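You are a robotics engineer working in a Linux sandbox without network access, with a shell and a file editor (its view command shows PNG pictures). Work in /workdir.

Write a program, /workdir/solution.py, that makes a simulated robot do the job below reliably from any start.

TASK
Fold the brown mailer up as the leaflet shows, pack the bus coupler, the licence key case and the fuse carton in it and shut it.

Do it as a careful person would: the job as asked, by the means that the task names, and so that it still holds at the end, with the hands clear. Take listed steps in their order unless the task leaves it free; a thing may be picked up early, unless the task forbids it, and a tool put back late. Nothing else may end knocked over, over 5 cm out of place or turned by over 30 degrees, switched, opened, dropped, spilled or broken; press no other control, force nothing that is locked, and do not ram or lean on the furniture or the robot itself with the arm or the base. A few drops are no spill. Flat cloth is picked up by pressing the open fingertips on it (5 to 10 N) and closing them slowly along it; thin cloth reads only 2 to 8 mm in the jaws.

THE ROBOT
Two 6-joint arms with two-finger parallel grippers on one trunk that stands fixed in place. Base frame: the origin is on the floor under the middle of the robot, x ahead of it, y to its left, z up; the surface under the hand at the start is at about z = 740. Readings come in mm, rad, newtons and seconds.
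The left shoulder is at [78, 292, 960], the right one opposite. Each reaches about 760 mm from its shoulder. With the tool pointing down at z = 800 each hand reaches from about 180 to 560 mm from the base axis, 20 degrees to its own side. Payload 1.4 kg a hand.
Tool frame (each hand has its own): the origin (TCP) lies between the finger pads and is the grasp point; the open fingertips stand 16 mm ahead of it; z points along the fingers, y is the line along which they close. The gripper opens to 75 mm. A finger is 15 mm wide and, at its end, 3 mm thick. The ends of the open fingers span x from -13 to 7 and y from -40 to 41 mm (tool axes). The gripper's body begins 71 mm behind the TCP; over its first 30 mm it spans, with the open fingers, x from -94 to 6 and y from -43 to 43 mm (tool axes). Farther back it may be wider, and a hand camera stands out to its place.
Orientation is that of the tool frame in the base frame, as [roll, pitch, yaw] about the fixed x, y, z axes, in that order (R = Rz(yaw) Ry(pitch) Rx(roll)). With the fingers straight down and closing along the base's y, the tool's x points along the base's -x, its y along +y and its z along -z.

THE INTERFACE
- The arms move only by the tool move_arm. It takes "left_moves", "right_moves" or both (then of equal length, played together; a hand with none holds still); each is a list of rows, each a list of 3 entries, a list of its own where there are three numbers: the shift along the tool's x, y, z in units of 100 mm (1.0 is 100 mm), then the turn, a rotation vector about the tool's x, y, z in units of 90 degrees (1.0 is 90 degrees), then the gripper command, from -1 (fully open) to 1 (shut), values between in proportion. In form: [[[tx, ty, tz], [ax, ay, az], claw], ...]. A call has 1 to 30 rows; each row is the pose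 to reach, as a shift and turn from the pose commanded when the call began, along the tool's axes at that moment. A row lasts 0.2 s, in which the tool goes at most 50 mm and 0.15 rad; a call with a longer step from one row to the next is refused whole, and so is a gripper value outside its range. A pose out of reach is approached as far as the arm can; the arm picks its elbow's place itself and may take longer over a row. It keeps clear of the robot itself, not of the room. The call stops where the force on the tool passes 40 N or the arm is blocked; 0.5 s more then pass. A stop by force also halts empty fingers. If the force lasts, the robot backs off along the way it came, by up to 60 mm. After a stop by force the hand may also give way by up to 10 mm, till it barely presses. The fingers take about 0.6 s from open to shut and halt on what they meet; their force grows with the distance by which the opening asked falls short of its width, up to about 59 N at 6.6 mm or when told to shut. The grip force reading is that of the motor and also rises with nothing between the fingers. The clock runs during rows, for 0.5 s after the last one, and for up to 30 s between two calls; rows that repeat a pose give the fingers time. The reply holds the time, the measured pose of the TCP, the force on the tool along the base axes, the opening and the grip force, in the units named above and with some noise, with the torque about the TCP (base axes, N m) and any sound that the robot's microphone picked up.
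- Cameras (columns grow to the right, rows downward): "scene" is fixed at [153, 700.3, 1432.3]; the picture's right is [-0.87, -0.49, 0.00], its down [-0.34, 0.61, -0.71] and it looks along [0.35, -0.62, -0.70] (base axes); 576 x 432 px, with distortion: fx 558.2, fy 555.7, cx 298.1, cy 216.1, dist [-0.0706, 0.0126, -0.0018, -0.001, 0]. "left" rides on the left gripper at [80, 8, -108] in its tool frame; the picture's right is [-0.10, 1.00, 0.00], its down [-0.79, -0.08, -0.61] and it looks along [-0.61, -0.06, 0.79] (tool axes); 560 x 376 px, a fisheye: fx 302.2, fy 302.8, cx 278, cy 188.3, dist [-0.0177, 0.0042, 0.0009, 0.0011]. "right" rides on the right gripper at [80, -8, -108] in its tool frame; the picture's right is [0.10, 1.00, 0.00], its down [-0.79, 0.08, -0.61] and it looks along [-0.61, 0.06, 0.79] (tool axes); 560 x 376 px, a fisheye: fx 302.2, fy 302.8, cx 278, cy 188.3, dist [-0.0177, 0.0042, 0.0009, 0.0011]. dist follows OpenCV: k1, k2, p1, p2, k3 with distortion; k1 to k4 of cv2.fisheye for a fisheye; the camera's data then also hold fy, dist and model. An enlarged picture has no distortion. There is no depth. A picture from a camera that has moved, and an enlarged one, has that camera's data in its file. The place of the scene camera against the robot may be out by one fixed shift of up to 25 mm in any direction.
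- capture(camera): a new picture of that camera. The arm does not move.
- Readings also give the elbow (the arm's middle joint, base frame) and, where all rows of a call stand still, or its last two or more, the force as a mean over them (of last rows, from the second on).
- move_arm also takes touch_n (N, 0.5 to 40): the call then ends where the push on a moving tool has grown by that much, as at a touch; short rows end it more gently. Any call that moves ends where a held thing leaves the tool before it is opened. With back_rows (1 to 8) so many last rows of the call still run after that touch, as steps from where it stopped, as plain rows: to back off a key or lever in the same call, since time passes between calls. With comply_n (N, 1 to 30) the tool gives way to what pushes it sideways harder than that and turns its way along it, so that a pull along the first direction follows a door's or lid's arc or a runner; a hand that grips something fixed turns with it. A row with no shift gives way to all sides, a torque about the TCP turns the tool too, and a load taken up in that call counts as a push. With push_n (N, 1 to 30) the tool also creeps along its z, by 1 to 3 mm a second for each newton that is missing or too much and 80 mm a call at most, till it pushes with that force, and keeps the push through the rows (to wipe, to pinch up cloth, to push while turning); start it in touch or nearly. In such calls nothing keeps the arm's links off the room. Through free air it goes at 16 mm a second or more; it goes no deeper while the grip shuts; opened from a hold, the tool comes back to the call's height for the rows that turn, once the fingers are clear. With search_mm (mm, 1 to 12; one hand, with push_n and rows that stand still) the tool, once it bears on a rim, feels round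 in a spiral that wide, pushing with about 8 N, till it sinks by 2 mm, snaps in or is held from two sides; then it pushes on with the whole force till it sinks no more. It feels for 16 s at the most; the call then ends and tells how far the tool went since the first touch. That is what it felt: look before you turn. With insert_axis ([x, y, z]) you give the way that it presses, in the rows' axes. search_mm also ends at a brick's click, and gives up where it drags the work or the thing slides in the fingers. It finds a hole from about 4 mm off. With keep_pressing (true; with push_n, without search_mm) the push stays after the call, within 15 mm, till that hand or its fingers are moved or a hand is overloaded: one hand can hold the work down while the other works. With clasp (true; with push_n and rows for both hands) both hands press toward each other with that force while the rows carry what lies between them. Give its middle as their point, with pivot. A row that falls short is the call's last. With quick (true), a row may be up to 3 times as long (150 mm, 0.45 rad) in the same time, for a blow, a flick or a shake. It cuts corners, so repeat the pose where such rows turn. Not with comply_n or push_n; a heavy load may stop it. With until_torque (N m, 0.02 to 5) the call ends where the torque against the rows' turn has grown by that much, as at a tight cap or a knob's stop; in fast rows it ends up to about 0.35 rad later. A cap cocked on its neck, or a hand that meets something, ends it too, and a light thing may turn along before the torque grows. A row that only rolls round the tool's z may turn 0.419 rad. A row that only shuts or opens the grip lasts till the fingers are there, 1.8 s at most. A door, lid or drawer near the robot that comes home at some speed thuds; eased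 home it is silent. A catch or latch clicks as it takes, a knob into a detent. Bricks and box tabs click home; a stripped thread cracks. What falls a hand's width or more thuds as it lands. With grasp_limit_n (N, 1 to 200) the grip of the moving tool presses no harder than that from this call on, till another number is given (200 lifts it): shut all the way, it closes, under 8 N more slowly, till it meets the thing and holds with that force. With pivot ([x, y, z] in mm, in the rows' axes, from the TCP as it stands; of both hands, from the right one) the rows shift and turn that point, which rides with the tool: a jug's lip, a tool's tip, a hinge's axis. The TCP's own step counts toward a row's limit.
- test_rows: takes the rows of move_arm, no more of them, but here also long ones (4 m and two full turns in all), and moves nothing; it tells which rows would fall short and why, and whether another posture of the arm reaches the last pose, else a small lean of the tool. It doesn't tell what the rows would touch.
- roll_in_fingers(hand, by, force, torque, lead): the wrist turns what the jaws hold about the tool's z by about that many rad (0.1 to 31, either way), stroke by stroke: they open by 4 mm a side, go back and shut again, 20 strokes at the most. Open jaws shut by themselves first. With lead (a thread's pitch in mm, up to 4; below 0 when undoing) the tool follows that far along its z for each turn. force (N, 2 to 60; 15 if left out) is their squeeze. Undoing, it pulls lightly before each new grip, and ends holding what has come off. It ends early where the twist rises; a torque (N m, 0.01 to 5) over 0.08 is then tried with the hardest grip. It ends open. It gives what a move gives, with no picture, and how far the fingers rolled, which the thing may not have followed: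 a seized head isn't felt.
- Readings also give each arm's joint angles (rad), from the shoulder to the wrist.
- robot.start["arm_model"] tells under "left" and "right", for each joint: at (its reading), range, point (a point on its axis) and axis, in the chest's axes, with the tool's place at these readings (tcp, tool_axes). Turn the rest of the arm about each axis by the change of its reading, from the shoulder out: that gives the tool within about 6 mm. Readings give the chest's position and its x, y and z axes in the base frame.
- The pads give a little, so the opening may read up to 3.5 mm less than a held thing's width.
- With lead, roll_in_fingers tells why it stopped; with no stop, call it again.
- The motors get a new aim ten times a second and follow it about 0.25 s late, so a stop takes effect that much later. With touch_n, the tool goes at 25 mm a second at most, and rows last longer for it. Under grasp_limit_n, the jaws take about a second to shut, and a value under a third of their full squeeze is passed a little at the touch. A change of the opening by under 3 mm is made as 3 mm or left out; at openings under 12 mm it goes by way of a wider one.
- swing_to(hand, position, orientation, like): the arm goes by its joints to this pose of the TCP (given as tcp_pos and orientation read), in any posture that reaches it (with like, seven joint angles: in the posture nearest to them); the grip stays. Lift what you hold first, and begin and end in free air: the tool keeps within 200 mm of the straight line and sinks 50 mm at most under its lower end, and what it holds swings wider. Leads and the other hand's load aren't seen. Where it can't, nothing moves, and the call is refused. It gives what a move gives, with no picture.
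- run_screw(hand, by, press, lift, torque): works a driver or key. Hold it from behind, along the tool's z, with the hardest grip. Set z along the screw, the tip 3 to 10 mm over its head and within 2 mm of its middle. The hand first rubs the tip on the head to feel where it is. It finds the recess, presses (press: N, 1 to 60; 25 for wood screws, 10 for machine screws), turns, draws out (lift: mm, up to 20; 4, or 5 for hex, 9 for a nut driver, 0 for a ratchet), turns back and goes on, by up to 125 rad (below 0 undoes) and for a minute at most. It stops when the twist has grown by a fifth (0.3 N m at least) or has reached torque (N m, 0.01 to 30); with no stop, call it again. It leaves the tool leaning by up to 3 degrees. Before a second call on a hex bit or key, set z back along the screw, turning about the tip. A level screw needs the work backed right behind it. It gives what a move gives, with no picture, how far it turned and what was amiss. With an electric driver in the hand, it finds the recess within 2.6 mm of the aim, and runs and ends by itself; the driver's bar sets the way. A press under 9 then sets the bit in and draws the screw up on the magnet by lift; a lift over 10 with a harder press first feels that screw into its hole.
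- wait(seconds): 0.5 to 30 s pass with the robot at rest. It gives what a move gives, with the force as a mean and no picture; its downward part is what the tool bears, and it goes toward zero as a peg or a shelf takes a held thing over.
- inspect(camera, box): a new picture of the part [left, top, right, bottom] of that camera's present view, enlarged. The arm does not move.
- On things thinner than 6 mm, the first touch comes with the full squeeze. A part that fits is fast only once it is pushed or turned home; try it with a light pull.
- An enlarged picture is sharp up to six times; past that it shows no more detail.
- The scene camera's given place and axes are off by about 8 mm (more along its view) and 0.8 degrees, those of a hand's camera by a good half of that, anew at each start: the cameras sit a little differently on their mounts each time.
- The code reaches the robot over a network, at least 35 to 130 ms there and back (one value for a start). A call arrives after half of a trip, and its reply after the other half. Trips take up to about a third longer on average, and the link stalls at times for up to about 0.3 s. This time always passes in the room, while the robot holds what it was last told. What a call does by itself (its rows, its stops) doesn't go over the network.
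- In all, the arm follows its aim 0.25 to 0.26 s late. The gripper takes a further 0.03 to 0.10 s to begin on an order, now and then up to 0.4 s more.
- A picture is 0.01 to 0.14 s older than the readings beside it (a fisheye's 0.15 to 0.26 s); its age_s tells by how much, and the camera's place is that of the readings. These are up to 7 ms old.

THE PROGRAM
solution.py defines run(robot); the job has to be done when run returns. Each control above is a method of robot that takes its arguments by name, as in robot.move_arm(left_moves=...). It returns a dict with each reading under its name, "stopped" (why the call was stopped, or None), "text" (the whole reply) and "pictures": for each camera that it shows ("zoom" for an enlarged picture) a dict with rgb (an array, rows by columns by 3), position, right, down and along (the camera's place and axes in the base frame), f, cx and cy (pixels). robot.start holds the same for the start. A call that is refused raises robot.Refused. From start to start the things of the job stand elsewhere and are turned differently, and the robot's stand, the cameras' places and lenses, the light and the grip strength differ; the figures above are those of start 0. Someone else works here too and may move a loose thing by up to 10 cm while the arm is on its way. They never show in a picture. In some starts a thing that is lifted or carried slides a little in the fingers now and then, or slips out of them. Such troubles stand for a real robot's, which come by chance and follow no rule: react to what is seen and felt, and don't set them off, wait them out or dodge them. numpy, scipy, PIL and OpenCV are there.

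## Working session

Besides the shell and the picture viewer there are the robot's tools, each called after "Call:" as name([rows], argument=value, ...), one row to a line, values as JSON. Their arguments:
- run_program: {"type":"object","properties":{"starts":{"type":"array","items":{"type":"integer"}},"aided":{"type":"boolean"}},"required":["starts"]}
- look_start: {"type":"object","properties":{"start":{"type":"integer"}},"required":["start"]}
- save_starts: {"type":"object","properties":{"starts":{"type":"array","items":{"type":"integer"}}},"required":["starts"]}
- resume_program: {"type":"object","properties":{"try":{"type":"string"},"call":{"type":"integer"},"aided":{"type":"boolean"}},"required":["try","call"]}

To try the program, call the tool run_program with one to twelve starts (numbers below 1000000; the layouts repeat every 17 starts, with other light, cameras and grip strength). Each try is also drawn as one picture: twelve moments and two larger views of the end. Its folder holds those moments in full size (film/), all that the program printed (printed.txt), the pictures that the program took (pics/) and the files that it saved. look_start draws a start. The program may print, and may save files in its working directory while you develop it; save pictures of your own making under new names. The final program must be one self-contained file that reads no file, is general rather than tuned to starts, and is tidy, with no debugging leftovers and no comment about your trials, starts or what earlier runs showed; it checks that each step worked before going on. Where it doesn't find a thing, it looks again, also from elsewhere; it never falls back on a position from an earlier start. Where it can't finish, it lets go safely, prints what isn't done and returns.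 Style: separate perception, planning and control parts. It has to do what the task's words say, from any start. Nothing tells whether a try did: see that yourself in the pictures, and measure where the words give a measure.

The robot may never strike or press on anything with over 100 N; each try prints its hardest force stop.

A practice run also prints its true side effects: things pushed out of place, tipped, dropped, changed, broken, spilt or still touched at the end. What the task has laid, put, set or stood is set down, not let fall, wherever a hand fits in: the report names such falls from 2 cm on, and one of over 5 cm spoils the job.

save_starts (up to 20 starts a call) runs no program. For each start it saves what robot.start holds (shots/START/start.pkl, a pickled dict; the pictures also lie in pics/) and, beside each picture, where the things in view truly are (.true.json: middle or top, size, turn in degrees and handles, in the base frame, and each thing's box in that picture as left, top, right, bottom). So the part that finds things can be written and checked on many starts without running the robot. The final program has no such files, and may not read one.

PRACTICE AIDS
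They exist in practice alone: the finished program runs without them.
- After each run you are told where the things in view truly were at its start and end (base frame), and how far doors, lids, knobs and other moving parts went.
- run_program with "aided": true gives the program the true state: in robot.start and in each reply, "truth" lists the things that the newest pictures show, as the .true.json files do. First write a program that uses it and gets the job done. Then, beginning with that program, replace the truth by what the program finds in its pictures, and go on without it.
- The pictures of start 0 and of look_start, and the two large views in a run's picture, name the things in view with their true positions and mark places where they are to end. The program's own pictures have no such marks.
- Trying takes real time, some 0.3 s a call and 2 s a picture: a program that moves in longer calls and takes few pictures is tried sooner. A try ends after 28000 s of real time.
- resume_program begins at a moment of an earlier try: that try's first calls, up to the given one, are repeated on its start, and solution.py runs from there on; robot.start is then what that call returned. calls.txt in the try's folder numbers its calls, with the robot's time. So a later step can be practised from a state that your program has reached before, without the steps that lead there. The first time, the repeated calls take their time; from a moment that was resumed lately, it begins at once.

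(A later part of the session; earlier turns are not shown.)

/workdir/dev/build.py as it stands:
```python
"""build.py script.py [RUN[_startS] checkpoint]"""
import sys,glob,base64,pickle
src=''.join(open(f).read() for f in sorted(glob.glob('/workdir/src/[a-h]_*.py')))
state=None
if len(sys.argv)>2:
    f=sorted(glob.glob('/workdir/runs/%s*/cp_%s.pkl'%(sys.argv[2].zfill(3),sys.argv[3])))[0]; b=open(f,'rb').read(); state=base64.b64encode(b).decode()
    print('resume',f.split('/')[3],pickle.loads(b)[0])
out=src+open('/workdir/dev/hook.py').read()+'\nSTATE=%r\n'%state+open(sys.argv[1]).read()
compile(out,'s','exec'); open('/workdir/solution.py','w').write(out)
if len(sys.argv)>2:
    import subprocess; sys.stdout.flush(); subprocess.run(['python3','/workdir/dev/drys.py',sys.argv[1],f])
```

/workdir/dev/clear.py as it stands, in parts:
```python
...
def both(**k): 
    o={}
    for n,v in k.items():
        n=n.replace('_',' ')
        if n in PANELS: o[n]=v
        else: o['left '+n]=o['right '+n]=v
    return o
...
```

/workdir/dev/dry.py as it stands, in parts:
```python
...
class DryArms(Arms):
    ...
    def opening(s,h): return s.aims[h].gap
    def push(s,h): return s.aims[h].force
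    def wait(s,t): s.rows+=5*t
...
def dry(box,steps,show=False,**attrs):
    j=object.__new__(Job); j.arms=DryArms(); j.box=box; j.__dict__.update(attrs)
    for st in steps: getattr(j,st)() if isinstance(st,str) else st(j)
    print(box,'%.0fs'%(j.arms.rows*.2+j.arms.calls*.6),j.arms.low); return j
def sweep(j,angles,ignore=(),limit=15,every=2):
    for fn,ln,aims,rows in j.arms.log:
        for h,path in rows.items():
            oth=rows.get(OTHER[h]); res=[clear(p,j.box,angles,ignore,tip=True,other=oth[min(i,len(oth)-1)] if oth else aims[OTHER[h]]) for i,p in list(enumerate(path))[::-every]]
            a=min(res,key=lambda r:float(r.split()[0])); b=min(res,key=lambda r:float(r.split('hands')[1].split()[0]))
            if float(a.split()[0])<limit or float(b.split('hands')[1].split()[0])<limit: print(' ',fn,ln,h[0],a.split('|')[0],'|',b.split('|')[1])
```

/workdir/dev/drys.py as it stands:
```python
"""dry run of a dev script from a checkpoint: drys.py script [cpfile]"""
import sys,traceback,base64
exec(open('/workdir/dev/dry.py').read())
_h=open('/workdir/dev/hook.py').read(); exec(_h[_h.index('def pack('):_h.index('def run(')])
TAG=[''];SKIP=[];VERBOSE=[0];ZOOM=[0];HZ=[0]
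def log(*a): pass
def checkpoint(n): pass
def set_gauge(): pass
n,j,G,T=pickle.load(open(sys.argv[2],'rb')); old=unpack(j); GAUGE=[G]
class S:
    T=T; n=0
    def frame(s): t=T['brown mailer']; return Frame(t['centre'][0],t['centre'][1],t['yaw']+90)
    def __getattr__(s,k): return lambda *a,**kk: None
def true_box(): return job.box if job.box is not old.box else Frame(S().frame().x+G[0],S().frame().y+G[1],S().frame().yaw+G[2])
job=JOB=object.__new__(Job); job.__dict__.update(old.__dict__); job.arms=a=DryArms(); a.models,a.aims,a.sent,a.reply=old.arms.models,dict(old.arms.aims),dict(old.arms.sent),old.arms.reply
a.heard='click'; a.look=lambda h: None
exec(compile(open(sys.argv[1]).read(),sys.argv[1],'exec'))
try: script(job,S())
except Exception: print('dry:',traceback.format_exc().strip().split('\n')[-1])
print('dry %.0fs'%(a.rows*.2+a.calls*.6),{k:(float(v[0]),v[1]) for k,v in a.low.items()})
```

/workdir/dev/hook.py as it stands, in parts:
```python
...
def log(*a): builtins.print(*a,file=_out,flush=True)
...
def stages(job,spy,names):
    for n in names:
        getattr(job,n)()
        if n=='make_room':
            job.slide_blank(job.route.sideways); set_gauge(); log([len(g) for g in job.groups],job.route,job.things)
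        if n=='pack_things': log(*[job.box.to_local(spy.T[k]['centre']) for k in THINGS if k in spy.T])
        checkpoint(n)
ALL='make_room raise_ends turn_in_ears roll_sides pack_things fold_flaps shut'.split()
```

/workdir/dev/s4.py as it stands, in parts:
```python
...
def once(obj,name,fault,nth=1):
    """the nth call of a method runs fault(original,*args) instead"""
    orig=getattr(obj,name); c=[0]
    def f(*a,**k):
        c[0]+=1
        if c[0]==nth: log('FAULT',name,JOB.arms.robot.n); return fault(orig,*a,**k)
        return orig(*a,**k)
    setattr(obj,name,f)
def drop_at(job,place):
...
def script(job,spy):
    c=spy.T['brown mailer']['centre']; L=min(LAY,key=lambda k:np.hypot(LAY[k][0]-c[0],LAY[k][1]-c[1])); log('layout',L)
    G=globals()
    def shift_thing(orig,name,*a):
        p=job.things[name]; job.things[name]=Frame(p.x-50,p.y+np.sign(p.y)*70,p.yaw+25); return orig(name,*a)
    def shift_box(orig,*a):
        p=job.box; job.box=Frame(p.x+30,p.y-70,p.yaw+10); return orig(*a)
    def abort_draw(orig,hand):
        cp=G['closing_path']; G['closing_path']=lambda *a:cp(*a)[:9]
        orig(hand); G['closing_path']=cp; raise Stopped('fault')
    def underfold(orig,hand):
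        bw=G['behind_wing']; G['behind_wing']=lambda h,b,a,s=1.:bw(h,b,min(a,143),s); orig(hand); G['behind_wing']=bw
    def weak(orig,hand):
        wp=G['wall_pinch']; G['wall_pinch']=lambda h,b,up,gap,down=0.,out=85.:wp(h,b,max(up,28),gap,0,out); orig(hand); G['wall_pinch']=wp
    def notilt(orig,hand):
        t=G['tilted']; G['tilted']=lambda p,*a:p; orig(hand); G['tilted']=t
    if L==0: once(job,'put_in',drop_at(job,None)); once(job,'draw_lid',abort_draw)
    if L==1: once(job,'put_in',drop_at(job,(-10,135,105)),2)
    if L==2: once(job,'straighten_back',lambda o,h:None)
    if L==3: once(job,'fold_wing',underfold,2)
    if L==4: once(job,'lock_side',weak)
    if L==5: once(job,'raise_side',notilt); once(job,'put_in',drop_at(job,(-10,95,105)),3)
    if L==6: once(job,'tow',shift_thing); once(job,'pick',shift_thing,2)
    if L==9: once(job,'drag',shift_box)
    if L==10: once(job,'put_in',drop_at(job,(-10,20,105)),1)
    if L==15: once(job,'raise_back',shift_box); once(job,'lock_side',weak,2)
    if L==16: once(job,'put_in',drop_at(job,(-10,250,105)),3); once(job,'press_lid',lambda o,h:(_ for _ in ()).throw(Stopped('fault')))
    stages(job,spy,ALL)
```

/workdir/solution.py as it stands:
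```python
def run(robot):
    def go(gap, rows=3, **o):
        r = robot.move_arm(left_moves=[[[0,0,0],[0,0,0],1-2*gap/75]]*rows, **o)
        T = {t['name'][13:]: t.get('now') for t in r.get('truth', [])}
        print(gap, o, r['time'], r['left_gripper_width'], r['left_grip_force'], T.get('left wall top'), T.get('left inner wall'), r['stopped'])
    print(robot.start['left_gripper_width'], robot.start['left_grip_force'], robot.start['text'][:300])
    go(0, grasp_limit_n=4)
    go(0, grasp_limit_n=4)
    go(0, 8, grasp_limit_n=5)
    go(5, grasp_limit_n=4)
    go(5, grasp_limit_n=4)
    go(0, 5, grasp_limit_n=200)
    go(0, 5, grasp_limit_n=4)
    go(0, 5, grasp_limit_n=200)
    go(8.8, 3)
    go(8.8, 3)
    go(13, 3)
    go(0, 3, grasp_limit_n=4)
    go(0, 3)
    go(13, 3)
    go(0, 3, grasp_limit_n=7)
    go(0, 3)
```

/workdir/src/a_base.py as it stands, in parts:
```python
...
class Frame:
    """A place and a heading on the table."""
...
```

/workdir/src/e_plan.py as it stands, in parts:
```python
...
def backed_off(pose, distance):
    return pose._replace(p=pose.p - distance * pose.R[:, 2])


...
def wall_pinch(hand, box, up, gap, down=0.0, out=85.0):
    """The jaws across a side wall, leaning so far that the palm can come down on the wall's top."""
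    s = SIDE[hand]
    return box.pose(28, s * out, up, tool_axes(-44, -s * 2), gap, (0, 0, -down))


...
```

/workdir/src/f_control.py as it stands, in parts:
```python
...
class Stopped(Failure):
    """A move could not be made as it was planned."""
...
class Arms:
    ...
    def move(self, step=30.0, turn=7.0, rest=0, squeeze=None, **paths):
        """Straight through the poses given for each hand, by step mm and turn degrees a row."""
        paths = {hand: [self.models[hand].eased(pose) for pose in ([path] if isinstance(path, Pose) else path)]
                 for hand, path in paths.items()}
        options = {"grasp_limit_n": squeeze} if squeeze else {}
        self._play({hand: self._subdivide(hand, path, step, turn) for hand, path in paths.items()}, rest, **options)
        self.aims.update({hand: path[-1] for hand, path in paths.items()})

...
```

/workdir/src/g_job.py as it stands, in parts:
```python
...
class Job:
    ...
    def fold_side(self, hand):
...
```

```bash
cd /workdir/dev; sed -i 's/    def push(s,h): return s.aims\[h\].force/    def push(s,h): return s.aims[h].force\n    def grip_force(s,h): return 20/' dry.py; python3 - <<'E'
s=open('s4.py').read()
i=s.index("    if L==0: once"); j=s.index("    stages(job,spy,ALL)")
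s=s[:i]+'''    def strong(orig,hand):
        wp=G['wall_pinch']; G['wall_pinch']=lambda h,b,up,gap,down=0.,out=85.:wp(h,b,up,gap,down*3,out); orig(hand); G['wall_pinch']=wp
    def abort_roll(orig,hand):
        job.arms.move(**{hand:backed_off(wall_pinch(hand,job.box,40,60),30)}); raise Stopped('fault')
    if L==0: once(job,'draw_lid',abort_draw); once(job,'lock_side',weak,2)
    if L==1: once(job,'lock_side',weak,1)
    if L==2: once(job,'lock_side',abort_roll,2)
    if L==3: once(job,'lock_side',abort_roll,1); once(job,'fold_ears',shift_box,1)
    if L==4: once(job,'raise_front',shift_box)
    if L==5: once(job,'put_in',drop_at(job,(-10,95,105)),3)
    if L==6: once(job,'fold_side',shift_box,1); once(job,'put_in',drop_at(job,(-10,95,105)),1)
    if L==9: once(job,'put_in',shift_box,1)
    if L==10: once(job,'fold_lid_flaps',shift_box); once(job,'lock_side',weak,1)
    if L==14: once(job,'shut_lid',shift_box)
    if L==15: once(job,'lock_side',weak,2)
    if L==16: once(job,'lock_side',strong,1); once(job,'put_in',drop_at(job,(-10,110,105)),2)
'''+s[j:]
open('s4.py','w').write(s)
E
python3 build.py s4.py; cat > ../tmp/q2.py <<'E'
exec(open('/workdir/dev/dry.py').read())
for h in HANDS:
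  for x in (385,410):
    for o,t,i in ((52,49,65),(40,12,70),(88,70,109)):
        A={**SHUT,'lid':-2,'back':84,'front':88,'tuck':0,**both(wing=0),h+' outer':o,h+' top':t,h+' inner':i}
        b=Frame(x,0,0)
        def st(j):
            j.hold_front=lambda h:None; j.straighten_back=lambda h:None; j.pinch_side=lambda h:None; j.fold_side(h)
        j=dry(b,[st],angles=A); j.arms.log=j.arms.log[:2]
        if x==410: sweep(j,A,limit=12)
E
python3 ../tmp/q2.py
```

```text
(385.0, 0.0, 0.0 deg) 61s {}
(385.0, 0.0, 0.0 deg) 61s {}
(385.0, 0.0, 0.0 deg) 52s {}
(410.0, 0.0, 0.0 deg) 63s {}
(410.0, 0.0, 0.0 deg) 63s {}
  come_from_side 1634 l   -1 finger21-left inner table 18  |  hands 452 tip-body
(410.0, 0.0, 0.0 deg) 54s {}
  come_from_side 1634 l    7 finger36-left top table 42  |  hands 316 body-body
(385.0, 0.0, 0.0 deg) 61s {}
(385.0, 0.0, 0.0 deg) 61s {}
(385.0, 0.0, 0.0 deg) 52s {}
(410.0, 0.0, 0.0 deg) 63s {}
(410.0, 0.0, 0.0 deg) 63s {}
  come_from_side 1634 r   -1 finger21-right inner table 18  |  hands 452 tip-body
(410.0, 0.0, 0.0 deg) 54s {}
  come_from_side 1634 r    7 finger36-right top table 42  |  hands 316 body-body
```

Call:
run_program(starts=[51,52,53,54,55,56,57,60,61,65,66,67], aided=true)

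```text
start 51: the program ran to its end; ended at 1033 s after 485 calls; force stops 0; side effects: none; picture: runs/086_start51/film.png
truly, at the start (base frame, mm): brown mailer middle [322.0, 86.0, 741.0], turned -57.0 degrees; bus coupler middle [506.0, -125.0, 748.0], turned 82.0 degrees; brown mailer inside top [325.0, 89.0, 743.0], turned -57.0 degrees; licence key case middle [243.0, -199.0, 748.0], turned 92.0 degrees; fuse carton middle [509.0, 365.0, 748.0], turned 171.0 degrees; brown mailer left outer wall middle [255.0, 191.0, 741.0], turned to -0.0 degrees (shut 90.0, open 0.0); brown mailer right front ear middle [308.0, -50.0, 741.0], turned to -0.0 degrees (shut 90.0, open 0.0); brown mailer left back ear middle [336.0, 223.0, 741.0], turned to 0.0 degrees (shut 90.0, open 0.0); brown mailer back wall middle [395.0, 134.0, 741.0], turned to -0.0 degrees (shut 90.0, open 0.0); brown mailer left wall top middle [234.0, 223.0, 741.0], turned to -0.0 degrees (shut 90.0, open 0.0); brown mailer front wall middle [249.0, 40.0, 741.0], turned to 0.0 degrees (shut 90.0, open 0.0); brown mailer left front ear middle [192.0, 131.0, 741.0], turned to -0.0 degrees (shut 90.0, open 0.0); brown mailer left inner wall middle [214.0, 255.0, 741.0], turned to -0.0 degrees (shut 90.0, open 0.0); brown mailer right outer wall middle [389.0, -18.0, 741.0], turned to -0.0 degrees (shut 90.0, open 0.0); brown mailer right wall top middle [410.0, -51.0, 741.0], turned to -0.0 degrees (shut 90.0, open 0.0); brown mailer left lid wing middle [411.0, 266.0, 741.0], turned to 0.0 degrees (shut 90.0, open 0.0)
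truly, at the end (base frame, mm): brown mailer middle [386.0, 6.0, 741.0], turned -92.0 degrees; brown mailer inside top [390.0, 6.0, 743.0], turned -92.0 degrees; licence key case middle [389.0, 5.0, 767.0], turned 88.0 degrees; fuse carton middle [389.0, -1.0, 783.0], turned 90.0 degrees; folded blue t-shirt middle [392.0, -405.0, 771.0], turned -90.0 degrees; earplugs middle [202.0, -460.0, 762.0], turned -90.0 degrees; folded blue t-shirt middle [397.0, -402.0, 750.0], turned -93.0 degrees; brown mailer left wall top middle [390.0, 91.0, 812.0], turned to 92.1 degrees (shut 90.0, open 0.0); brown mailer right wall top middle [383.0, -79.0, 813.0], turned to 89.0 degrees (shut 90.0, open 0.0); brown mailer left outer wall middle [390.0, 95.0, 777.0], turned to 89.6 degrees (shut 90.0, open 0.0); brown mailer left inner wall middle [389.0, 87.0, 778.0], turned to 87.3 degrees (shut 90.0, open 0.0); brown mailer left lid wing middle [392.0, 82.0, 784.0], turned to 91.7 degrees (shut 90.0, open 0.0); brown mailer right outer wall middle [383.0, -82.0, 777.0], turned to 89.6 degrees (shut 90.0, open 0.0); brown mailer right inner wall middle [383.0, -75.0, 778.0], turned to 90.4 degrees (shut 90.0, open 0.0); brown mailer right lid wing middle [385.0, -71.0, 784.0], turned to 90.5 degrees (shut 90.0, open 0.0); brown mailer lid middle [386.0, 6.0, 810.0], turned to 91.6 degrees (shut 90.0, open 0.0)
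truly, parts that move: brown mailer left outer wall turns from 90 (shut) to 0 (open) degrees: -0 at the start, -0 to 90.3 on the way, 89.6 at the end; brown mailer right front ear turns from 90 (shut) to 0 (open) degrees: -0 at the start, -9.6 to 153.3 on the way, 89.5 at the end; brown mailer left back ear turns from 90 (shut) to 0 (open) degrees: 0 at the start, -27.9 to 152.1 on the way, 89.5 at the end; brown mailer back wall turns from 90 (shut) to 0 (open) degrees: -0 at the start, -0 to 146.9 on the way, 91.1 at the end; brown mailer left wall top turns from 90 (shut) to 0 (open) degrees: -0 at the start, -0 to 98.2 on the way, 92.1 at the end; brown mailer front wall turns from 90 (shut) to 0 (open) degrees: 0 at the start, 0 to 139.8 on the way, 89.3 at the end; brown mailer left front ear turns from 90 (shut) to 0 (open) degrees: -0 at the start, -9.6 to 151.8 on the way, 89.5 at the end; brown mailer left inner wall turns from 90 (shut) to 0 (open) degrees: -0 at the start, -0 to 110.7 on the way, 87.3 at the end

start 52: the program ran to its end; ended at 1078 s after 525 calls; force stops 0; side effects: none; picture: runs/086_start52/film.png
truly, at the start (base frame, mm): brown mailer middle [427.0, 135.0, 741.0], turned 88.0 degrees; bus coupler middle [369.0, -219.0, 748.0], turned 3.0 degrees; brown mailer inside top [423.0, 135.0, 743.0], turned 88.0 degrees; licence key case middle [609.0, -133.0, 748.0], turned -153.0 degrees; fuse carton middle [476.0, 418.0, 748.0], turned 94.0 degrees; brown mailer right back ear middle [345.0, 246.0, 741.0], turned to 0.0 degrees (shut 90.0, open 0.0); brown mailer right outer wall middle [430.0, 259.0, 741.0], turned to -0.0 degrees (shut 90.0, open 0.0); brown mailer right lid wing middle [258.0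, 244.0, 741.0], turned to 0.0 degrees (shut 90.0, open 0.0); brown mailer right wall top middle [432.0, 298.0, 741.0], turned to -0.0 degrees (shut 90.0, open 0.0); brown mailer back wall middle [339.0, 138.0, 741.0], turned to -0.0 degrees (shut 90.0, open 0.0); brown mailer right inner wall middle [433.0, 336.0, 741.0], turned to -0.0 degrees (shut 90.0, open 0.0); brown mailer lid middle [254.0, 141.0, 741.0], turned to -0.0 degrees (shut 90.0, open 0.0); brown mailer left lid wing middle [252.0, 38.0, 741.0], turned to 0.0 degrees (shut 90.0, open 0.0); brown mailer right front ear middle [515.0, 240.0, 741.0], turned to -0.0 degrees (shut 90.0, open 0.0); brown mailer left back ear middle [338.0, 30.0, 741.0], turned to 0.0 degrees (shut 90.0, open 0.0); brown mailer tuck flap middle [173.0, 143.0, 741.0], turned to -0.0 degrees (shut 90.0, open 0.0)
truly, at the end (base frame, mm): brown mailer middle [396.0, -2.0, 741.0], turned -90.0 degrees; bus coupler middle [404.0, -3.0, 751.0], turned 90.0 degrees; brown mailer inside top [400.0, -2.0, 743.0], turned -90.0 degrees; licence key case middle [400.0, -12.0, 767.0], turned -91.0 degrees; fuse carton middle [397.0, -6.0, 783.0], turned 90.0 degrees; earplugs middle [252.0, -460.0, 762.0], turned -90.0 degrees; folded blue t-shirt middle [444.0, -411.0, 771.0], turned -89.0 degrees; folded blue t-shirt middle [448.0, -407.0, 750.0], turned -92.0 degrees; brown mailer right wall top middle [396.0, -88.0, 813.0], turned to 89.4 degrees (shut 90.0, open 0.0); brown mailer left wall top middle [395.0, 83.0, 813.0], turned to 90.3 degrees (shut 90.0, open 0.0); brown mailer right outer wall middle [396.0, -91.0, 777.0], turned to 89.6 degrees (shut 90.0, open 0.0); brown mailer right inner wall middle [396.0, -84.0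, 778.0], turned to 90.1 degrees (shut 90.0, open 0.0); brown mailer right lid wing middle [398.0, -79.0, 784.0], turned to 90.8 degrees (shut 90.0, open 0.0); brown mailer left outer wall middle [395.0, 86.0, 777.0], turned to 89.6 degrees (shut 90.0, open 0.0); brown mailer left inner wall middle [395.0, 79.0, 778.0], turned to 89.1 degrees (shut 90.0, open 0.0); brown mailer left lid wing middle [398.0, 74.0, 784.0], turned to 91.3 degrees (shut 90.0, open 0.0)
truly, parts that move: brown mailer right back ear turns from 90 (shut) to 0 (open) degrees: 0 at the start, -27.9 to 146.5 on the way, 89.5 at the end; brown mailer right outer wall turns from 90 (shut) to 0 (open) degrees: -0 at the start, -0 to 90.3 on the way, 89.6 at the end; brown mailer right lid wing turns from 90 (shut) to 0 (open) degrees: 0 at the start, 0 to 155.5 on the way, 90.8 at the end; brown mailer right wall top turns from 90 (shut) to 0 (open) degrees: -0 at the start, -0 to 96.2 on the way, 89.4 at the end; brown mailer back wall turns from 90 (shut) to 0 (open) degrees: -0 at the start, -0 to 147.2 on the way, 91.1 at the end; brown mailer right inner wall turns from 90 (shut) to 0 (open) degrees: -0 at the start, -0 to 110.5 on the way, 90.1 at the end; brown mailer lid turns from 90 (shut) to 0 (open) degrees: -0 at the start, -8.2 to 91.6 on the way, 91.6 at the end; brown mailer left lid wing turns from 90 (shut) to 0 (open) degrees: 0 at the start, 0 to 155.3 on the way, 91.3 at the end

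start 53: the program ran to its end; ended at 1088 s after 496 calls; force stops 0; side effects: none; picture: runs/086_start53/film.png
truly, at the start (base frame, mm): brown mailer middle [455.0, 53.0, 741.0], turned -71.0 degrees; bus coupler middle [283.0, -161.0, 748.0], turned 84.0 degrees; brown mailer inside top [459.0, 54.0, 743.0], turned -71.0 degrees; licence key case middle [553.0, -258.0, 748.0], turned 91.0 degrees; fuse carton middle [521.0, 296.0, 748.0], turned -171.0 degrees; brown mailer left front ear middle [339.0, 126.0, 741.0], turned to -0.0 degrees (shut 90.0, open 0.0); brown mailer left outer wall middle [414.0, 170.0, 741.0], turned to -0.0 degrees (shut 90.0, open 0.0); brown mailer left wall top middle [401.0, 206.0, 741.0], turned to -0.0 degrees (shut 90.0, open 0.0); brown mailer left inner wall middle [389.0, 242.0, 741.0], turned to -0.0 degrees (shut 90.0, open 0.0); brown mailer right front ear middle [410.0, -77.0, 741.0], turned to -0.0 degrees (shut 90.0, open 0.0); brown mailer front wall middle [373.0, 24.0, 741.0], turned to 0.0 degrees (shut 90.0, open 0.0); brown mailer left back ear middle [500.0, 182.0, 741.0], turned to 0.0 degrees (shut 90.0, open 0.0); brown mailer right wall top middle [509.0, -101.0, 741.0], turned to -0.0 degrees (shut 90.0, open 0.0); brown mailer right inner wall middle [521.0, -137.0, 741.0], turned to -0.0 degrees (shut 90.0, open 0.0); brown mailer right outer wall middle [496.0, -65.0, 741.0], turned to -0.0 degrees (shut 90.0, open 0.0); brown mailer back wall middle [537.0, 81.0, 741.0], turned to -0.0 degrees (shut 90.0, open 0.0)
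truly, at the end (base frame, mm): brown mailer middle [385.0, 3.0, 741.0], turned -88.0 degrees; brown mailer inside top [389.0, 3.0, 743.0], turned -88.0 degrees; licence key case middle [389.0, 1.0, 767.0], turned -87.0 degrees; fuse carton middle [388.0, -1.0, 783.0], turned 91.0 degrees; earplugs middle [302.0, -510.0, 762.0], turned -90.0 degrees; brown mailer left wall top middle [382.0, 88.0, 813.0], turned to 88.6 degrees (shut 90.0, open 0.0); brown mailer right wall top middle [388.0, -83.0, 813.0], turned to 87.4 degrees (shut 90.0, open 0.0); brown mailer left outer wall middle [382.0, 91.0, 777.0], turned to 89.6 degrees (shut 90.0, open 0.0); folded blue t-shirt middle [495.0, -462.0, 771.0], turned -89.0 degrees; brown mailer right outer wall middle [388.0, -86.0, 777.0], turned to 89.6 degrees (shut 90.0, open 0.0); brown mailer left inner wall middle [382.0, 84.0, 778.0], turned to 90.8 degrees (shut 90.0, open 0.0); brown mailer left lid wing middle [384.0, 79.0, 784.0], turned to 91.1 degrees (shut 90.0, open 0.0); brown mailer right inner wall middle [388.0, -79.0, 778.0], turned to 92.0 degrees (shut 90.0, open 0.0); brown mailer right lid wing middle [390.0, -74.0, 784.0], turned to 90.6 degrees (shut 90.0, open 0.0); folded blue t-shirt middle [498.0, -458.0, 750.0], turned -91.0 degrees; brown mailer lid middle [385.0, 3.0, 810.0], turned to 91.6 degrees (shut 90.0, open 0.0)
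truly, parts that move: brown mailer left front ear turns from 90 (shut) to 0 (open) degrees: -0 at the start, -7 to 156.5 on the way, 89.5 at the end; brown mailer left outer wall turns from 90 (shut) to 0 (open) degrees: -0 at the start, -0 to 90.3 on the way, 89.6 at the end; brown mailer left wall top turns from 90 (shut) to 0 (open) degrees: -0 at the start, -0 to 93.5 on the way, 88.6 at the end; brown mailer left inner wall turns from 90 (shut) to 0 (open) degrees: -0 at the start, -0 to 111.3 on the way, 90.8 at the end; brown mailer right front ear turns from 90 (shut) to 0 (open) degrees: -0 at the start, -7 to 149.7 on the way, 89.5 at the end; brown mailer front wall turns from 90 (shut) to 0 (open) degrees: 0 at the start, 0 to 138.5 on the way, 89.3 at the end; brown mailer left back ear turns from 90 (shut) to 0 (open) degrees: 0 at the start, -26.6 to 152.5 on the way, 89.5 at the end; brown mailer right wall top turns from 90 (shut) to 0 (open) degrees: -0 at the start, -0 to 95.5 on the way, 87.4 at the end

start 54: the program ran to its end; ended at 1236 s after 555 calls; force stops 0; side effects: none; picture: runs/086_start54/film.png
truly, at the start (base frame, mm): brown mailer middle [353.0, 79.0, 741.0], turned -114.0 degrees; bus coupler middle [523.0, -154.0, 748.0], turned 22.0 degrees; brown mailer inside top [357.0, 78.0, 743.0], turned -114.0 degrees; licence key case middle [311.0, -207.0, 748.0], turned -157.0 degrees; fuse carton middle [613.0, 320.0, 748.0], turned -33.0 degrees; brown mailer right inner wall middle [271.0, -104.0, 741.0], turned to -0.0 degrees (shut 90.0, open 0.0); brown mailer right wall top middle [286.0, -69.0, 741.0], turned to -0.0 degrees (shut 90.0, open 0.0); brown mailer right outer wall middle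 [302.0, -34.0, 741.0], turned to -0.0 degrees (shut 90.0, open 0.0); brown mailer right back ear middle [387.0, -54.0, 741.0], turned to 0.0 degrees (shut 90.0, open 0.0); brown mailer right front ear middle [231.0, 16.0, 741.0], turned to -0.0 degrees (shut 90.0, open 0.0); brown mailer right lid wing middle [467.0, -85.0, 741.0], turned to 0.0 degrees (shut 90.0, open 0.0); brown mailer left front ear middle [319.0, 213.0, 741.0], turned to -0.0 degrees (shut 90.0, open 0.0); brown mailer front wall middle [274.0, 115.0, 741.0], turned to 0.0 degrees (shut 90.0, open 0.0); brown mailer back wall middle [433.0, 44.0, 741.0], turned to -0.0 degrees (shut 90.0, open 0.0); brown mailer left outer wall middle [404.0, 193.0, 741.0], turned to -0.0 degrees (shut 90.0, open 0.0); brown mailer left wall top middle [420.0, 228.0, 741.0], turned to -0.0 degrees (shut 90.0, open 0.0)
truly, at the end (base frame, mm): brown mailer middle [383.0, -4.0, 741.0], turned -89.0 degrees; brown mailer inside top [387.0, -3.0, 743.0], turned -89.0 degrees; licence key case middle [385.0, -2.0, 767.0], turned -88.0 degrees; fuse carton middle [385.0, -7.0, 783.0], turned -87.0 degrees; brown mailer left wall top middle [381.0, 82.0, 812.0], turned to 91.2 degrees (shut 90.0, open 0.0); earplugs middle [302.0, -560.0, 762.0], turned -90.0 degrees; brown mailer right wall top middle [385.0, -89.0, 813.0], turned to 89.9 degrees (shut 90.0, open 0.0); brown mailer left outer wall middle [381.0, 85.0, 777.0], turned to 89.6 degrees (shut 90.0, open 0.0); brown mailer right outer wall middle [385.0, -92.0, 777.0], turned to 89.6 degrees (shut 90.0, open 0.0); brown mailer left inner wall middle [381.0, 78.0, 778.0], turned to 88.2 degrees (shut 90.0, open 0.0); brown mailer left lid wing middle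 [383.0, 73.0, 784.0], turned to 92.1 degrees (shut 90.0, open 0.0); brown mailer right inner wall middle [385.0, -85.0, 778.0], turned to 89.6 degrees (shut 90.0, open 0.0); brown mailer right lid wing middle [387.0, -79.0, 784.0], turned to 92.7 degrees (shut 90.0, open 0.0); folded blue t-shirt middle [495.0, -512.0, 771.0], turned -89.0 degrees; folded blue t-shirt middle [498.0, -508.0, 750.0], turned -91.0 degrees; brown mailer lid middle [383.0, -4.0, 810.0], turned to 91.6 degrees (shut 90.0, open 0.0)
truly, parts that move: brown mailer right inner wall turns from 90 (shut) to 0 (open) degrees: -0 at the start, -0 to 111.4 on the way, 89.6 at the end; brown mailer right wall top turns from 90 (shut) to 0 (open) degrees: -0 at the start, -0 to 98.2 on the way, 89.9 at the end; brown mailer right outer wall turns from 90 (shut) to 0 (open) degrees: -0 at the start, -0 to 90.3 on the way, 89.6 at the end; brown mailer right back ear turns from 90 (shut) to 0 (open) degrees: 0 at the start, -27.2 to 143.5 on the way, 89.5 at the end; brown mailer right front ear turns from 90 (shut) to 0 (open) degrees: -0 at the start, -6.9 to 153.2 on the way, 89.5 at the end; brown mailer right lid wing turns from 90 (shut) to 0 (open) degrees: 0 at the start, 0 to 157.8 on the way, 92.7 at the end; brown mailer left front ear turns from 90 (shut) to 0 (open) degrees: -0 at the start, -6.9 to 149.9 on the way, 89.5 at the end; brown mailer front wall turns from 90 (shut) to 0 (open) degrees: 0 at the start, 0 to 138.4 on the way, 89.3 at the end

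start 55: the program ran to its end; ended at 1043 s after 486 calls; force stops 0; side effects: none; picture: runs/086_start55/film.png
truly, at the start (base frame, mm): brown mailer middle [416.0, 20.0, 741.0], turned -101.0 degrees; bus coupler middle [386.0, -275.0, 748.0], turned 7.0 degrees; brown mailer inside top [420.0, 19.0, 743.0], turned -101.0 degrees; licence key case middle [608.0, -228.0, 748.0], turned -155.0 degrees; fuse carton middle [596.0, 397.0, 748.0], turned 22.0 degrees; brown mailer right front ear middle [311.0, -70.0, 741.0], turned to -0.0 degrees (shut 90.0, open 0.0); brown mailer right wall top middle [385.0, -140.0, 741.0], turned to -0.0 degrees (shut 90.0, open 0.0); brown mailer right outer wall middle [392.0, -102.0, 741.0], turned to -0.0 degrees (shut 90.0, open 0.0); brown mailer right inner wall middle [378.0, -177.0, 741.0], turned to -0.0 degrees (shut 90.0, open 0.0); brown mailer left front ear middle [353.0, 142.0, 741.0], turned to -0.0 degrees (shut 90.0, open 0.0); brown mailer front wall middle [331.0, 36.0, 741.0], turned to 0.0 degrees (shut 90.0, open 0.0); brown mailer right back ear middle [479.0, -102.0, 741.0], turned to 0.0 degrees (shut 90.0, open 0.0); brown mailer left outer wall middle [440.0, 141.0, 741.0], turned to -0.0 degrees (shut 90.0, open 0.0); brown mailer left wall top middle [447.0, 180.0, 741.0], turned to -0.0 degrees (shut 90.0, open 0.0); brown mailer left inner wall middle [454.0, 217.0, 741.0], turned to -0.0 degrees (shut 90.0, open 0.0); brown mailer back wall middle [502.0, 3.0, 741.0], turned to -0.0 degrees (shut 90.0, open 0.0)
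truly, at the end (base frame, mm): brown mailer middle [396.0, 0.0, 741.0], turned -90.0 degrees; brown mailer inside top [400.0, 0.0, 743.0], turned -90.0 degrees; licence key case middle [398.0, 0.0, 767.0], turned -90.0 degrees; fuse carton middle [398.0, -3.0, 783.0], turned -90.0 degrees; earplugs middle [352.0, -510.0, 762.0], turned -90.0 degrees; brown mailer right wall top middle [396.0, -85.0, 813.0], turned to 89.5 degrees (shut 90.0, open 0.0); brown mailer left wall top middle [396.0, 85.0, 813.0], turned to 88.7 degrees (shut 90.0, open 0.0); brown mailer left front ear middle [367.0, 85.0, 776.0], turned to 89.5 degrees (shut 90.0, open 0.0); brown mailer right outer wall middle [396.0, -88.0, 777.0], turned to 89.6 degrees (shut 90.0, open 0.0); brown mailer left outer wall middle [396.0, 89.0, 777.0], turned to 89.6 degrees (shut 90.0, open 0.0); brown mailer right inner wall middle [396.0, -81.0, 778.0], turned to 90.0 degrees (shut 90.0, open 0.0); brown mailer left inner wall middle [396.0, 81.0, 778.0], turned to 90.7 degrees (shut 90.0, open 0.0); brown mailer right lid wing middle [398.0, -76.0, 784.0], turned to 91.8 degrees (shut 90.0, open 0.0); brown mailer left lid wing middle [399.0, 76.0, 784.0], turned to 91.3 degrees (shut 90.0, open 0.0); folded blue t-shirt middle [546.0, -462.0, 771.0], turned -89.0 degrees; folded blue t-shirt middle [548.0, -458.0, 750.0], turned -91.0 degrees
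truly, parts that move: brown mailer right front ear turns from 90 (shut) to 0 (open) degrees: -0 at the start, -10.1 to 155.2 on the way, 89.5 at the end; brown mailer right wall top turns from 90 (shut) to 0 (open) degrees: -0 at the start, -0 to 97.8 on the way, 89.5 at the end; brown mailer right outer wall turns from 90 (shut) to 0 (open) degrees: -0 at the start, -0 to 90.3 on the way, 89.6 at the end; brown mailer right inner wall turns from 90 (shut) to 0 (open) degrees: -0 at the start, -0 to 111.1 on the way, 90 at the end; brown mailer left front ear turns from 90 (shut) to 0 (open) degrees: -0 at the start, -10.1 to 153.1 on the way, 89.5 at the end; brown mailer front wall turns from 90 (shut) to 0 (open) degrees: 0 at the start, 0 to 140 on the way, 89.3 at the end; brown mailer right back ear turns from 90 (shut) to 0 (open) degrees: 0 at the start, -26.8 to 149.8 on the way, 89.5 at the end; brown mailer left outer wall turns from 90 (shut) to 0 (open) degrees: -0 at the start, -0.2 to 90.3 on the way, 89.6 at the end

start 56: the program ran to its end; ended at 1179 s after 556 calls; force stops 0; side effects: none; picture: runs/086_start56/film.png
truly, at the start (base frame, mm): brown mailer middle [418.0, 130.0, 741.0], turned -155.0 degrees; bus coupler middle [353.0, -191.0, 748.0], turned 147.0 degrees; brown mailer inside top [420.0, 126.0, 743.0], turned -155.0 degrees; licence key case middle [563.0, -192.0, 748.0], turned 76.0 degrees; fuse carton middle [636.0, 337.0, 748.0], turned -41.0 degrees; brown mailer front wall middle [381.0, 208.0, 741.0], turned to 0.0 degrees (shut 90.0, open 0.0); brown mailer right front ear middle [284.0, 161.0, 741.0], turned to -0.0 degrees (shut 90.0, open 0.0); brown mailer right lid wing middle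 [399.0, -70.0, 741.0], turned to 0.0 degrees (shut 90.0, open 0.0); brown mailer right back ear middle [358.0, 6.0, 741.0], turned to 0.0 degrees (shut 90.0, open 0.0); brown mailer right outer wall middle [306.0, 76.0, 741.0], turned to -0.0 degrees (shut 90.0, open 0.0); brown mailer right wall top middle [271.0, 60.0, 741.0], turned to -0.0 degrees (shut 90.0, open 0.0); brown mailer left front ear middle [479.0, 253.0, 741.0], turned to -0.0 degrees (shut 90.0, open 0.0); brown mailer right inner wall middle [237.0, 43.0, 741.0], turned to -0.0 degrees (shut 90.0, open 0.0); brown mailer back wall middle [456.0, 51.0, 741.0], turned to -0.0 degrees (shut 90.0, open 0.0); brown mailer left outer wall middle [530.0, 183.0, 741.0], turned to -0.0 degrees (shut 90.0, open 0.0); brown mailer lid middle [492.0, -26.0, 741.0], turned to -0.0 degrees (shut 90.0, open 0.0)
truly, at the end (base frame, mm): brown mailer middle [397.0, 4.0, 741.0], turned -85.0 degrees; licence key case middle [414.0, 8.0, 767.0], turned 94.0 degrees; fuse carton middle [394.0, 14.0, 783.0], turned -73.0 degrees; earplugs middle [302.0, -460.0, 762.0], turned -90.0 degrees; brown mailer left wall top middle [390.0, 89.0, 813.0], turned to 90.0 degrees (shut 90.0, open 0.0); folded blue t-shirt middle [496.0, -412.0, 771.0], turned -89.0 degrees; brown mailer right wall top middle [404.0, -80.0, 813.0], turned to 88.9 degrees (shut 90.0, open 0.0); brown mailer left front ear middle [361.0, 87.0, 776.0], turned to 89.5 degrees (shut 90.0, open 0.0); brown mailer left outer wall middle [390.0, 93.0, 777.0], turned to 89.6 degrees (shut 90.0, open 0.0); brown mailer right front ear middle [375.0, -83.0, 776.0], turned to 89.5 degrees (shut 90.0, open 0.0); folded blue t-shirt middle [498.0, -408.0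, 750.0], turned -91.0 degrees; brown mailer left inner wall middle [390.0, 86.0, 778.0], turned to 89.4 degrees (shut 90.0, open 0.0); brown mailer left lid wing middle [393.0, 81.0, 784.0], turned to 91.9 degrees (shut 90.0, open 0.0); brown mailer right outer wall middle [405.0, -84.0, 777.0], turned to 89.6 degrees (shut 90.0, open 0.0); brown mailer right inner wall middle [404.0, -77.0, 778.0], turned to 90.5 degrees (shut 90.0, open 0.0); brown mailer right lid wing middle [406.0, -72.0, 784.0], turned to 91.0 degrees (shut 90.0, open 0.0)
truly, parts that move: brown mailer front wall turns from 90 (shut) to 0 (open) degrees: 0 at the start, 0 to 138.7 on the way, 89.4 at the end; brown mailer right front ear turns from 90 (shut) to 0 (open) degrees: -0 at the start, -7.4 to 150.7 on the way, 89.5 at the end; brown mailer right lid wing turns from 90 (shut) to 0 (open) degrees: 0 at the start, -0.7 to 154.9 on the way, 91 at the end; brown mailer right back ear turns from 90 (shut) to 0 (open) degrees: 0 at the start, -27.1 to 147.4 on the way, 89.5 at the end; brown mailer right outer wall turns from 90 (shut) to 0 (open) degrees: -0 at the start, -0 to 90.1 on the way, 89.6 at the end; brown mailer right wall top turns from 90 (shut) to 0 (open) degrees: -0 at the start, -0 to 97.2 on the way, 88.9 at the end; brown mailer left front ear turns from 90 (shut) to 0 (open) degrees: -0 at the start, -7.4 to 158.5 on the way, 89.5 at the end; brown mailer right inner wall turns from 90 (shut) to 0 (open) degrees: -0 at the start, -0 to 111.3 on the way, 90.5 at the end

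start 57: the program ran to its end; ended at 776 s after 357 calls; force stops 0; side effects: parcel coupler was dropped, not set down; bus coupler was let fall 8 cm into its place; picture: runs/086_start57/film.png
truly, at the start (base frame, mm): brown mailer middle [346.0, 41.0, 741.0], turned -66.0 degrees; bus coupler middle [350.0, -237.0, 748.0], turned -165.0 degrees; brown mailer inside top [350.0, 43.0, 743.0], turned -66.0 degrees; licence key case middle [571.0, -109.0, 748.0], turned 35.0 degrees; fuse carton middle [446.0, 303.0, 748.0], turned 32.0 degrees; brown mailer right front ear middle [312.0, -92.0, 741.0], turned to -0.0 degrees (shut 90.0, open 0.0); brown mailer right outer wall middle [397.0, -72.0, 741.0], turned to -0.0 degrees (shut 90.0, open 0.0); brown mailer right wall top middle [413.0, -107.0, 741.0], turned to -0.0 degrees (shut 90.0, open 0.0); brown mailer front wall middle [267.0, 6.0, 741.0], turned to 0.0 degrees (shut 90.0, open 0.0); brown mailer right inner wall middle [428.0, -142.0, 741.0], turned to -0.0 degrees (shut 90.0, open 0.0); brown mailer left outer wall middle [295.0, 154.0, 741.0], turned to -0.0 degrees (shut 90.0, open 0.0); brown mailer left wall top middle [279.0, 190.0, 741.0], turned to -0.0 degrees (shut 90.0, open 0.0); brown mailer left front ear middle [224.0, 104.0, 741.0], turned to -0.0 degrees (shut 90.0, open 0.0); brown mailer right back ear middle [468.0, -22.0, 741.0], turned to 0.0 degrees (shut 90.0, open 0.0); brown mailer left inner wall middle [264.0, 224.0, 741.0], turned to -0.0 degrees (shut 90.0, open 0.0); brown mailer left back ear middle [380.0, 174.0, 741.0], turned to 0.0 degrees (shut 90.0, open 0.0)
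truly, at the end (base frame, mm): brown mailer middle [389.0, -3.0, 741.0], turned -90.0 degrees; bus coupler middle [377.0, -185.0, 748.0], turned 90.0 degrees; brown mailer inside top [393.0, -3.0, 743.0], turned -90.0 degrees; fuse carton middle [516.0, 360.0, 748.0], turned 31.0 degrees; earplugs middle [252.0, -510.0, 762.0], turned -90.0 degrees; folded blue t-shirt middle [446.0, -462.0, 771.0], turned -89.0 degrees; brown mailer right lid wing middle [449.0, -107.0, 861.0], turned to -0.6 degrees (shut 90.0, open 0.0); brown mailer right wall top middle [388.0, -88.0, 812.0], turned to 91.2 degrees (shut 90.0, open 0.0); brown mailer left lid wing middle [449.0, 100.0, 861.0], turned to 1.2 degrees (shut 90.0, open 0.0); folded blue t-shirt middle [448.0, -458.0, 750.0], turned -91.0 degrees; brown mailer left wall top middle [390.0, 82.0, 812.0], turned to 90.9 degrees (shut 90.0, open 0.0); brown mailer right front ear middle [358.0, -88.0, 777.0], turned to 89.4 degrees (shut 90.0, open 0.0); brown mailer right outer wall middle [388.0, -92.0, 777.0], turned to 89.6 degrees (shut 90.0, open 0.0); brown mailer left outer wall middle [390.0, 85.0, 777.0], turned to 89.6 degrees (shut 90.0, open 0.0); brown mailer left inner wall middle [390.0, 78.0, 778.0], turned to 88.5 degrees (shut 90.0, open 0.0); brown mailer left back ear middle [421.0, 82.0, 777.0], turned to 89.4 degrees (shut 90.0, open 0.0)
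truly, parts that move: brown mailer right front ear turns from 90 (shut) to 0 (open) degrees: -0 at the start, -10.1 to 152.9 on the way, 89.4 at the end; brown mailer right outer wall turns from 90 (shut) to 0 (open) degrees: -0 at the start, -0 to 90.3 on the way, 89.6 at the end; brown mailer right wall top turns from 90 (shut) to 0 (open) degrees: -0 at the start, -0 to 98.2 on the way, 91.2 at the end; brown mailer front wall turns from 90 (shut) to 0 (open) degrees: 0 at the start, 0 to 140 on the way, 87.2 at the end; brown mailer right inner wall turns from 90 (shut) to 0 (open) degrees: -0 at the start, -0 to 110.7 on the way, 88.2 at the end; brown mailer left outer wall turns from 90 (shut) to 0 (open) degrees: -0 at the start, -0 to 90.3 on the way, 89.6 at the end; brown mailer left wall top turns from 90 (shut) to 0 (open) degrees: -0 at the start, -0 to 97.3 on the way, 90.9 at the end; brown mailer left front ear turns from 90 (shut) to 0 (open) degrees: -0 at the start, -10.1 to 156.7 on the way, 89.4 at the end

start 60: the program ran to its end; ended at 999 s after 467 calls; force stops 0; side effects: none; picture: runs/086_start60/film.png
truly, at the start (base frame, mm): brown mailer middle [403.0, 153.0, 741.0], turned -62.0 degrees; bus coupler middle [359.0, -181.0, 748.0], turned -37.0 degrees; brown mailer inside top [407.0, 155.0, 743.0], turned -62.0 degrees; licence key case middle [547.0, -155.0, 748.0], turned -163.0 degrees; fuse carton middle [697.0, 395.0, 748.0], turned 154.0 degrees; brown mailer left outer wall middle [345.0, 262.0, 741.0], turned to -0.0 degrees (shut 90.0, open 0.0); brown mailer left wall top middle [327.0, 296.0, 741.0], turned to -0.0 degrees (shut 90.0, open 0.0); brown mailer left front ear middle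 [277.0, 207.0, 741.0], turned to -0.0 degrees (shut 90.0, open 0.0); brown mailer left back ear middle [428.0, 288.0, 741.0], turned to 0.0 degrees (shut 90.0, open 0.0); brown mailer left inner wall middle [309.0, 330.0, 741.0], turned to -0.0 degrees (shut 90.0, open 0.0); brown mailer right front ear middle [379.0, 17.0, 741.0], turned to -0.0 degrees (shut 90.0, open 0.0); brown mailer front wall middle [327.0, 112.0, 741.0], turned to 0.0 degrees (shut 90.0, open 0.0); brown mailer back wall middle [480.0, 194.0, 741.0], turned to -0.0 degrees (shut 90.0, open 0.0); brown mailer left lid wing middle [506.0, 325.0, 741.0], turned to 0.0 degrees (shut 90.0, open 0.0); brown mailer right wall top middle [480.0, 9.0, 741.0], turned to -0.0 degrees (shut 90.0, open 0.0); brown mailer right inner wall middle [498.0, -24.0, 741.0], turned to -0.0 degrees (shut 90.0, open 0.0)
truly, at the end (base frame, mm): brown mailer middle [404.0, 3.0, 741.0], turned -89.0 degrees; bus coupler middle [425.0, -33.0, 751.0], turned 102.0 degrees; licence key case middle [404.0, 13.0, 764.0], turned -79.0 degrees; fuse carton middle [392.0, 45.0, 769.0], turned 90.0 degrees; earplugs middle [302.0, -460.0, 762.0], turned -90.0 degrees; folded blue t-shirt middle [495.0, -412.0, 771.0], turned -89.0 degrees; brown mailer left wall top middle [403.0, 89.0, 813.0], turned to 88.5 degrees (shut 90.0, open 0.0); brown mailer right wall top middle [406.0, -82.0, 812.0], turned to 90.6 degrees (shut 90.0, open 0.0); folded blue t-shirt middle [498.0, -408.0, 750.0], turned -91.0 degrees; brown mailer left lid wing middle [402.0, 81.0, 792.0], turned to 89.1 degrees (shut 90.0, open 0.0); brown mailer left outer wall middle [403.0, 92.0, 777.0], turned to 89.6 degrees (shut 90.0, open 0.0);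 brown mailer right lid wing middle [404.0, -74.0, 792.0], turned to 89.1 degrees (shut 90.0, open 0.0); brown mailer right outer wall middle [406.0, -85.0, 777.0], turned to 89.6 degrees (shut 90.0, open 0.0); brown mailer right inner wall middle [406.0, -78.0, 778.0], turned to 88.9 degrees (shut 90.0, open 0.0); brown mailer tuck flap middle [356.0, 3.0, 791.0], turned to 96.3 degrees (shut 90.0, open 0.0); brown mailer lid middle [405.0, 3.0, 818.0], turned to 82.9 degrees (shut 90.0, open 0.0)
truly, parts that move: brown mailer left outer wall turns from 90 (shut) to 0 (open) degrees: -0 at the start, -0 to 90.3 on the way, 89.6 at the end; brown mailer left wall top turns from 90 (shut) to 0 (open) degrees: -0 at the start, -0 to 95.2 on the way, 88.5 at the end; brown mailer left front ear turns from 90 (shut) to 0 (open) degrees: -0 at the start, -8.7 to 156.5 on the way, 89.5 at the end; brown mailer left back ear turns from 90 (shut) to 0 (open) degrees: 0 at the start, -26.1 to 149.9 on the way, 89.5 at the end; brown mailer left inner wall turns from 90 (shut) to 0 (open) degrees: -0 at the start, -0 to 111.7 on the way, 91 at the end; brown mailer right front ear turns from 90 (shut) to 0 (open) degrees: -0 at the start, -8.7 to 150.8 on the way, 89.5 at the end; brown mailer front wall turns from 90 (shut) to 0 (open) degrees: 0 at the start, 0 to 139.3 on the way, 89.7 at the end; brown mailer back wall turns from 90 (shut) to 0 (open) degrees: -0 at the start, -0 to 146 on the way, 91.1 at the end

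start 61: the program ran to its end; ended at 1105 s after 508 calls; force stops 0; side effects: none; picture: runs/086_start61/film.png
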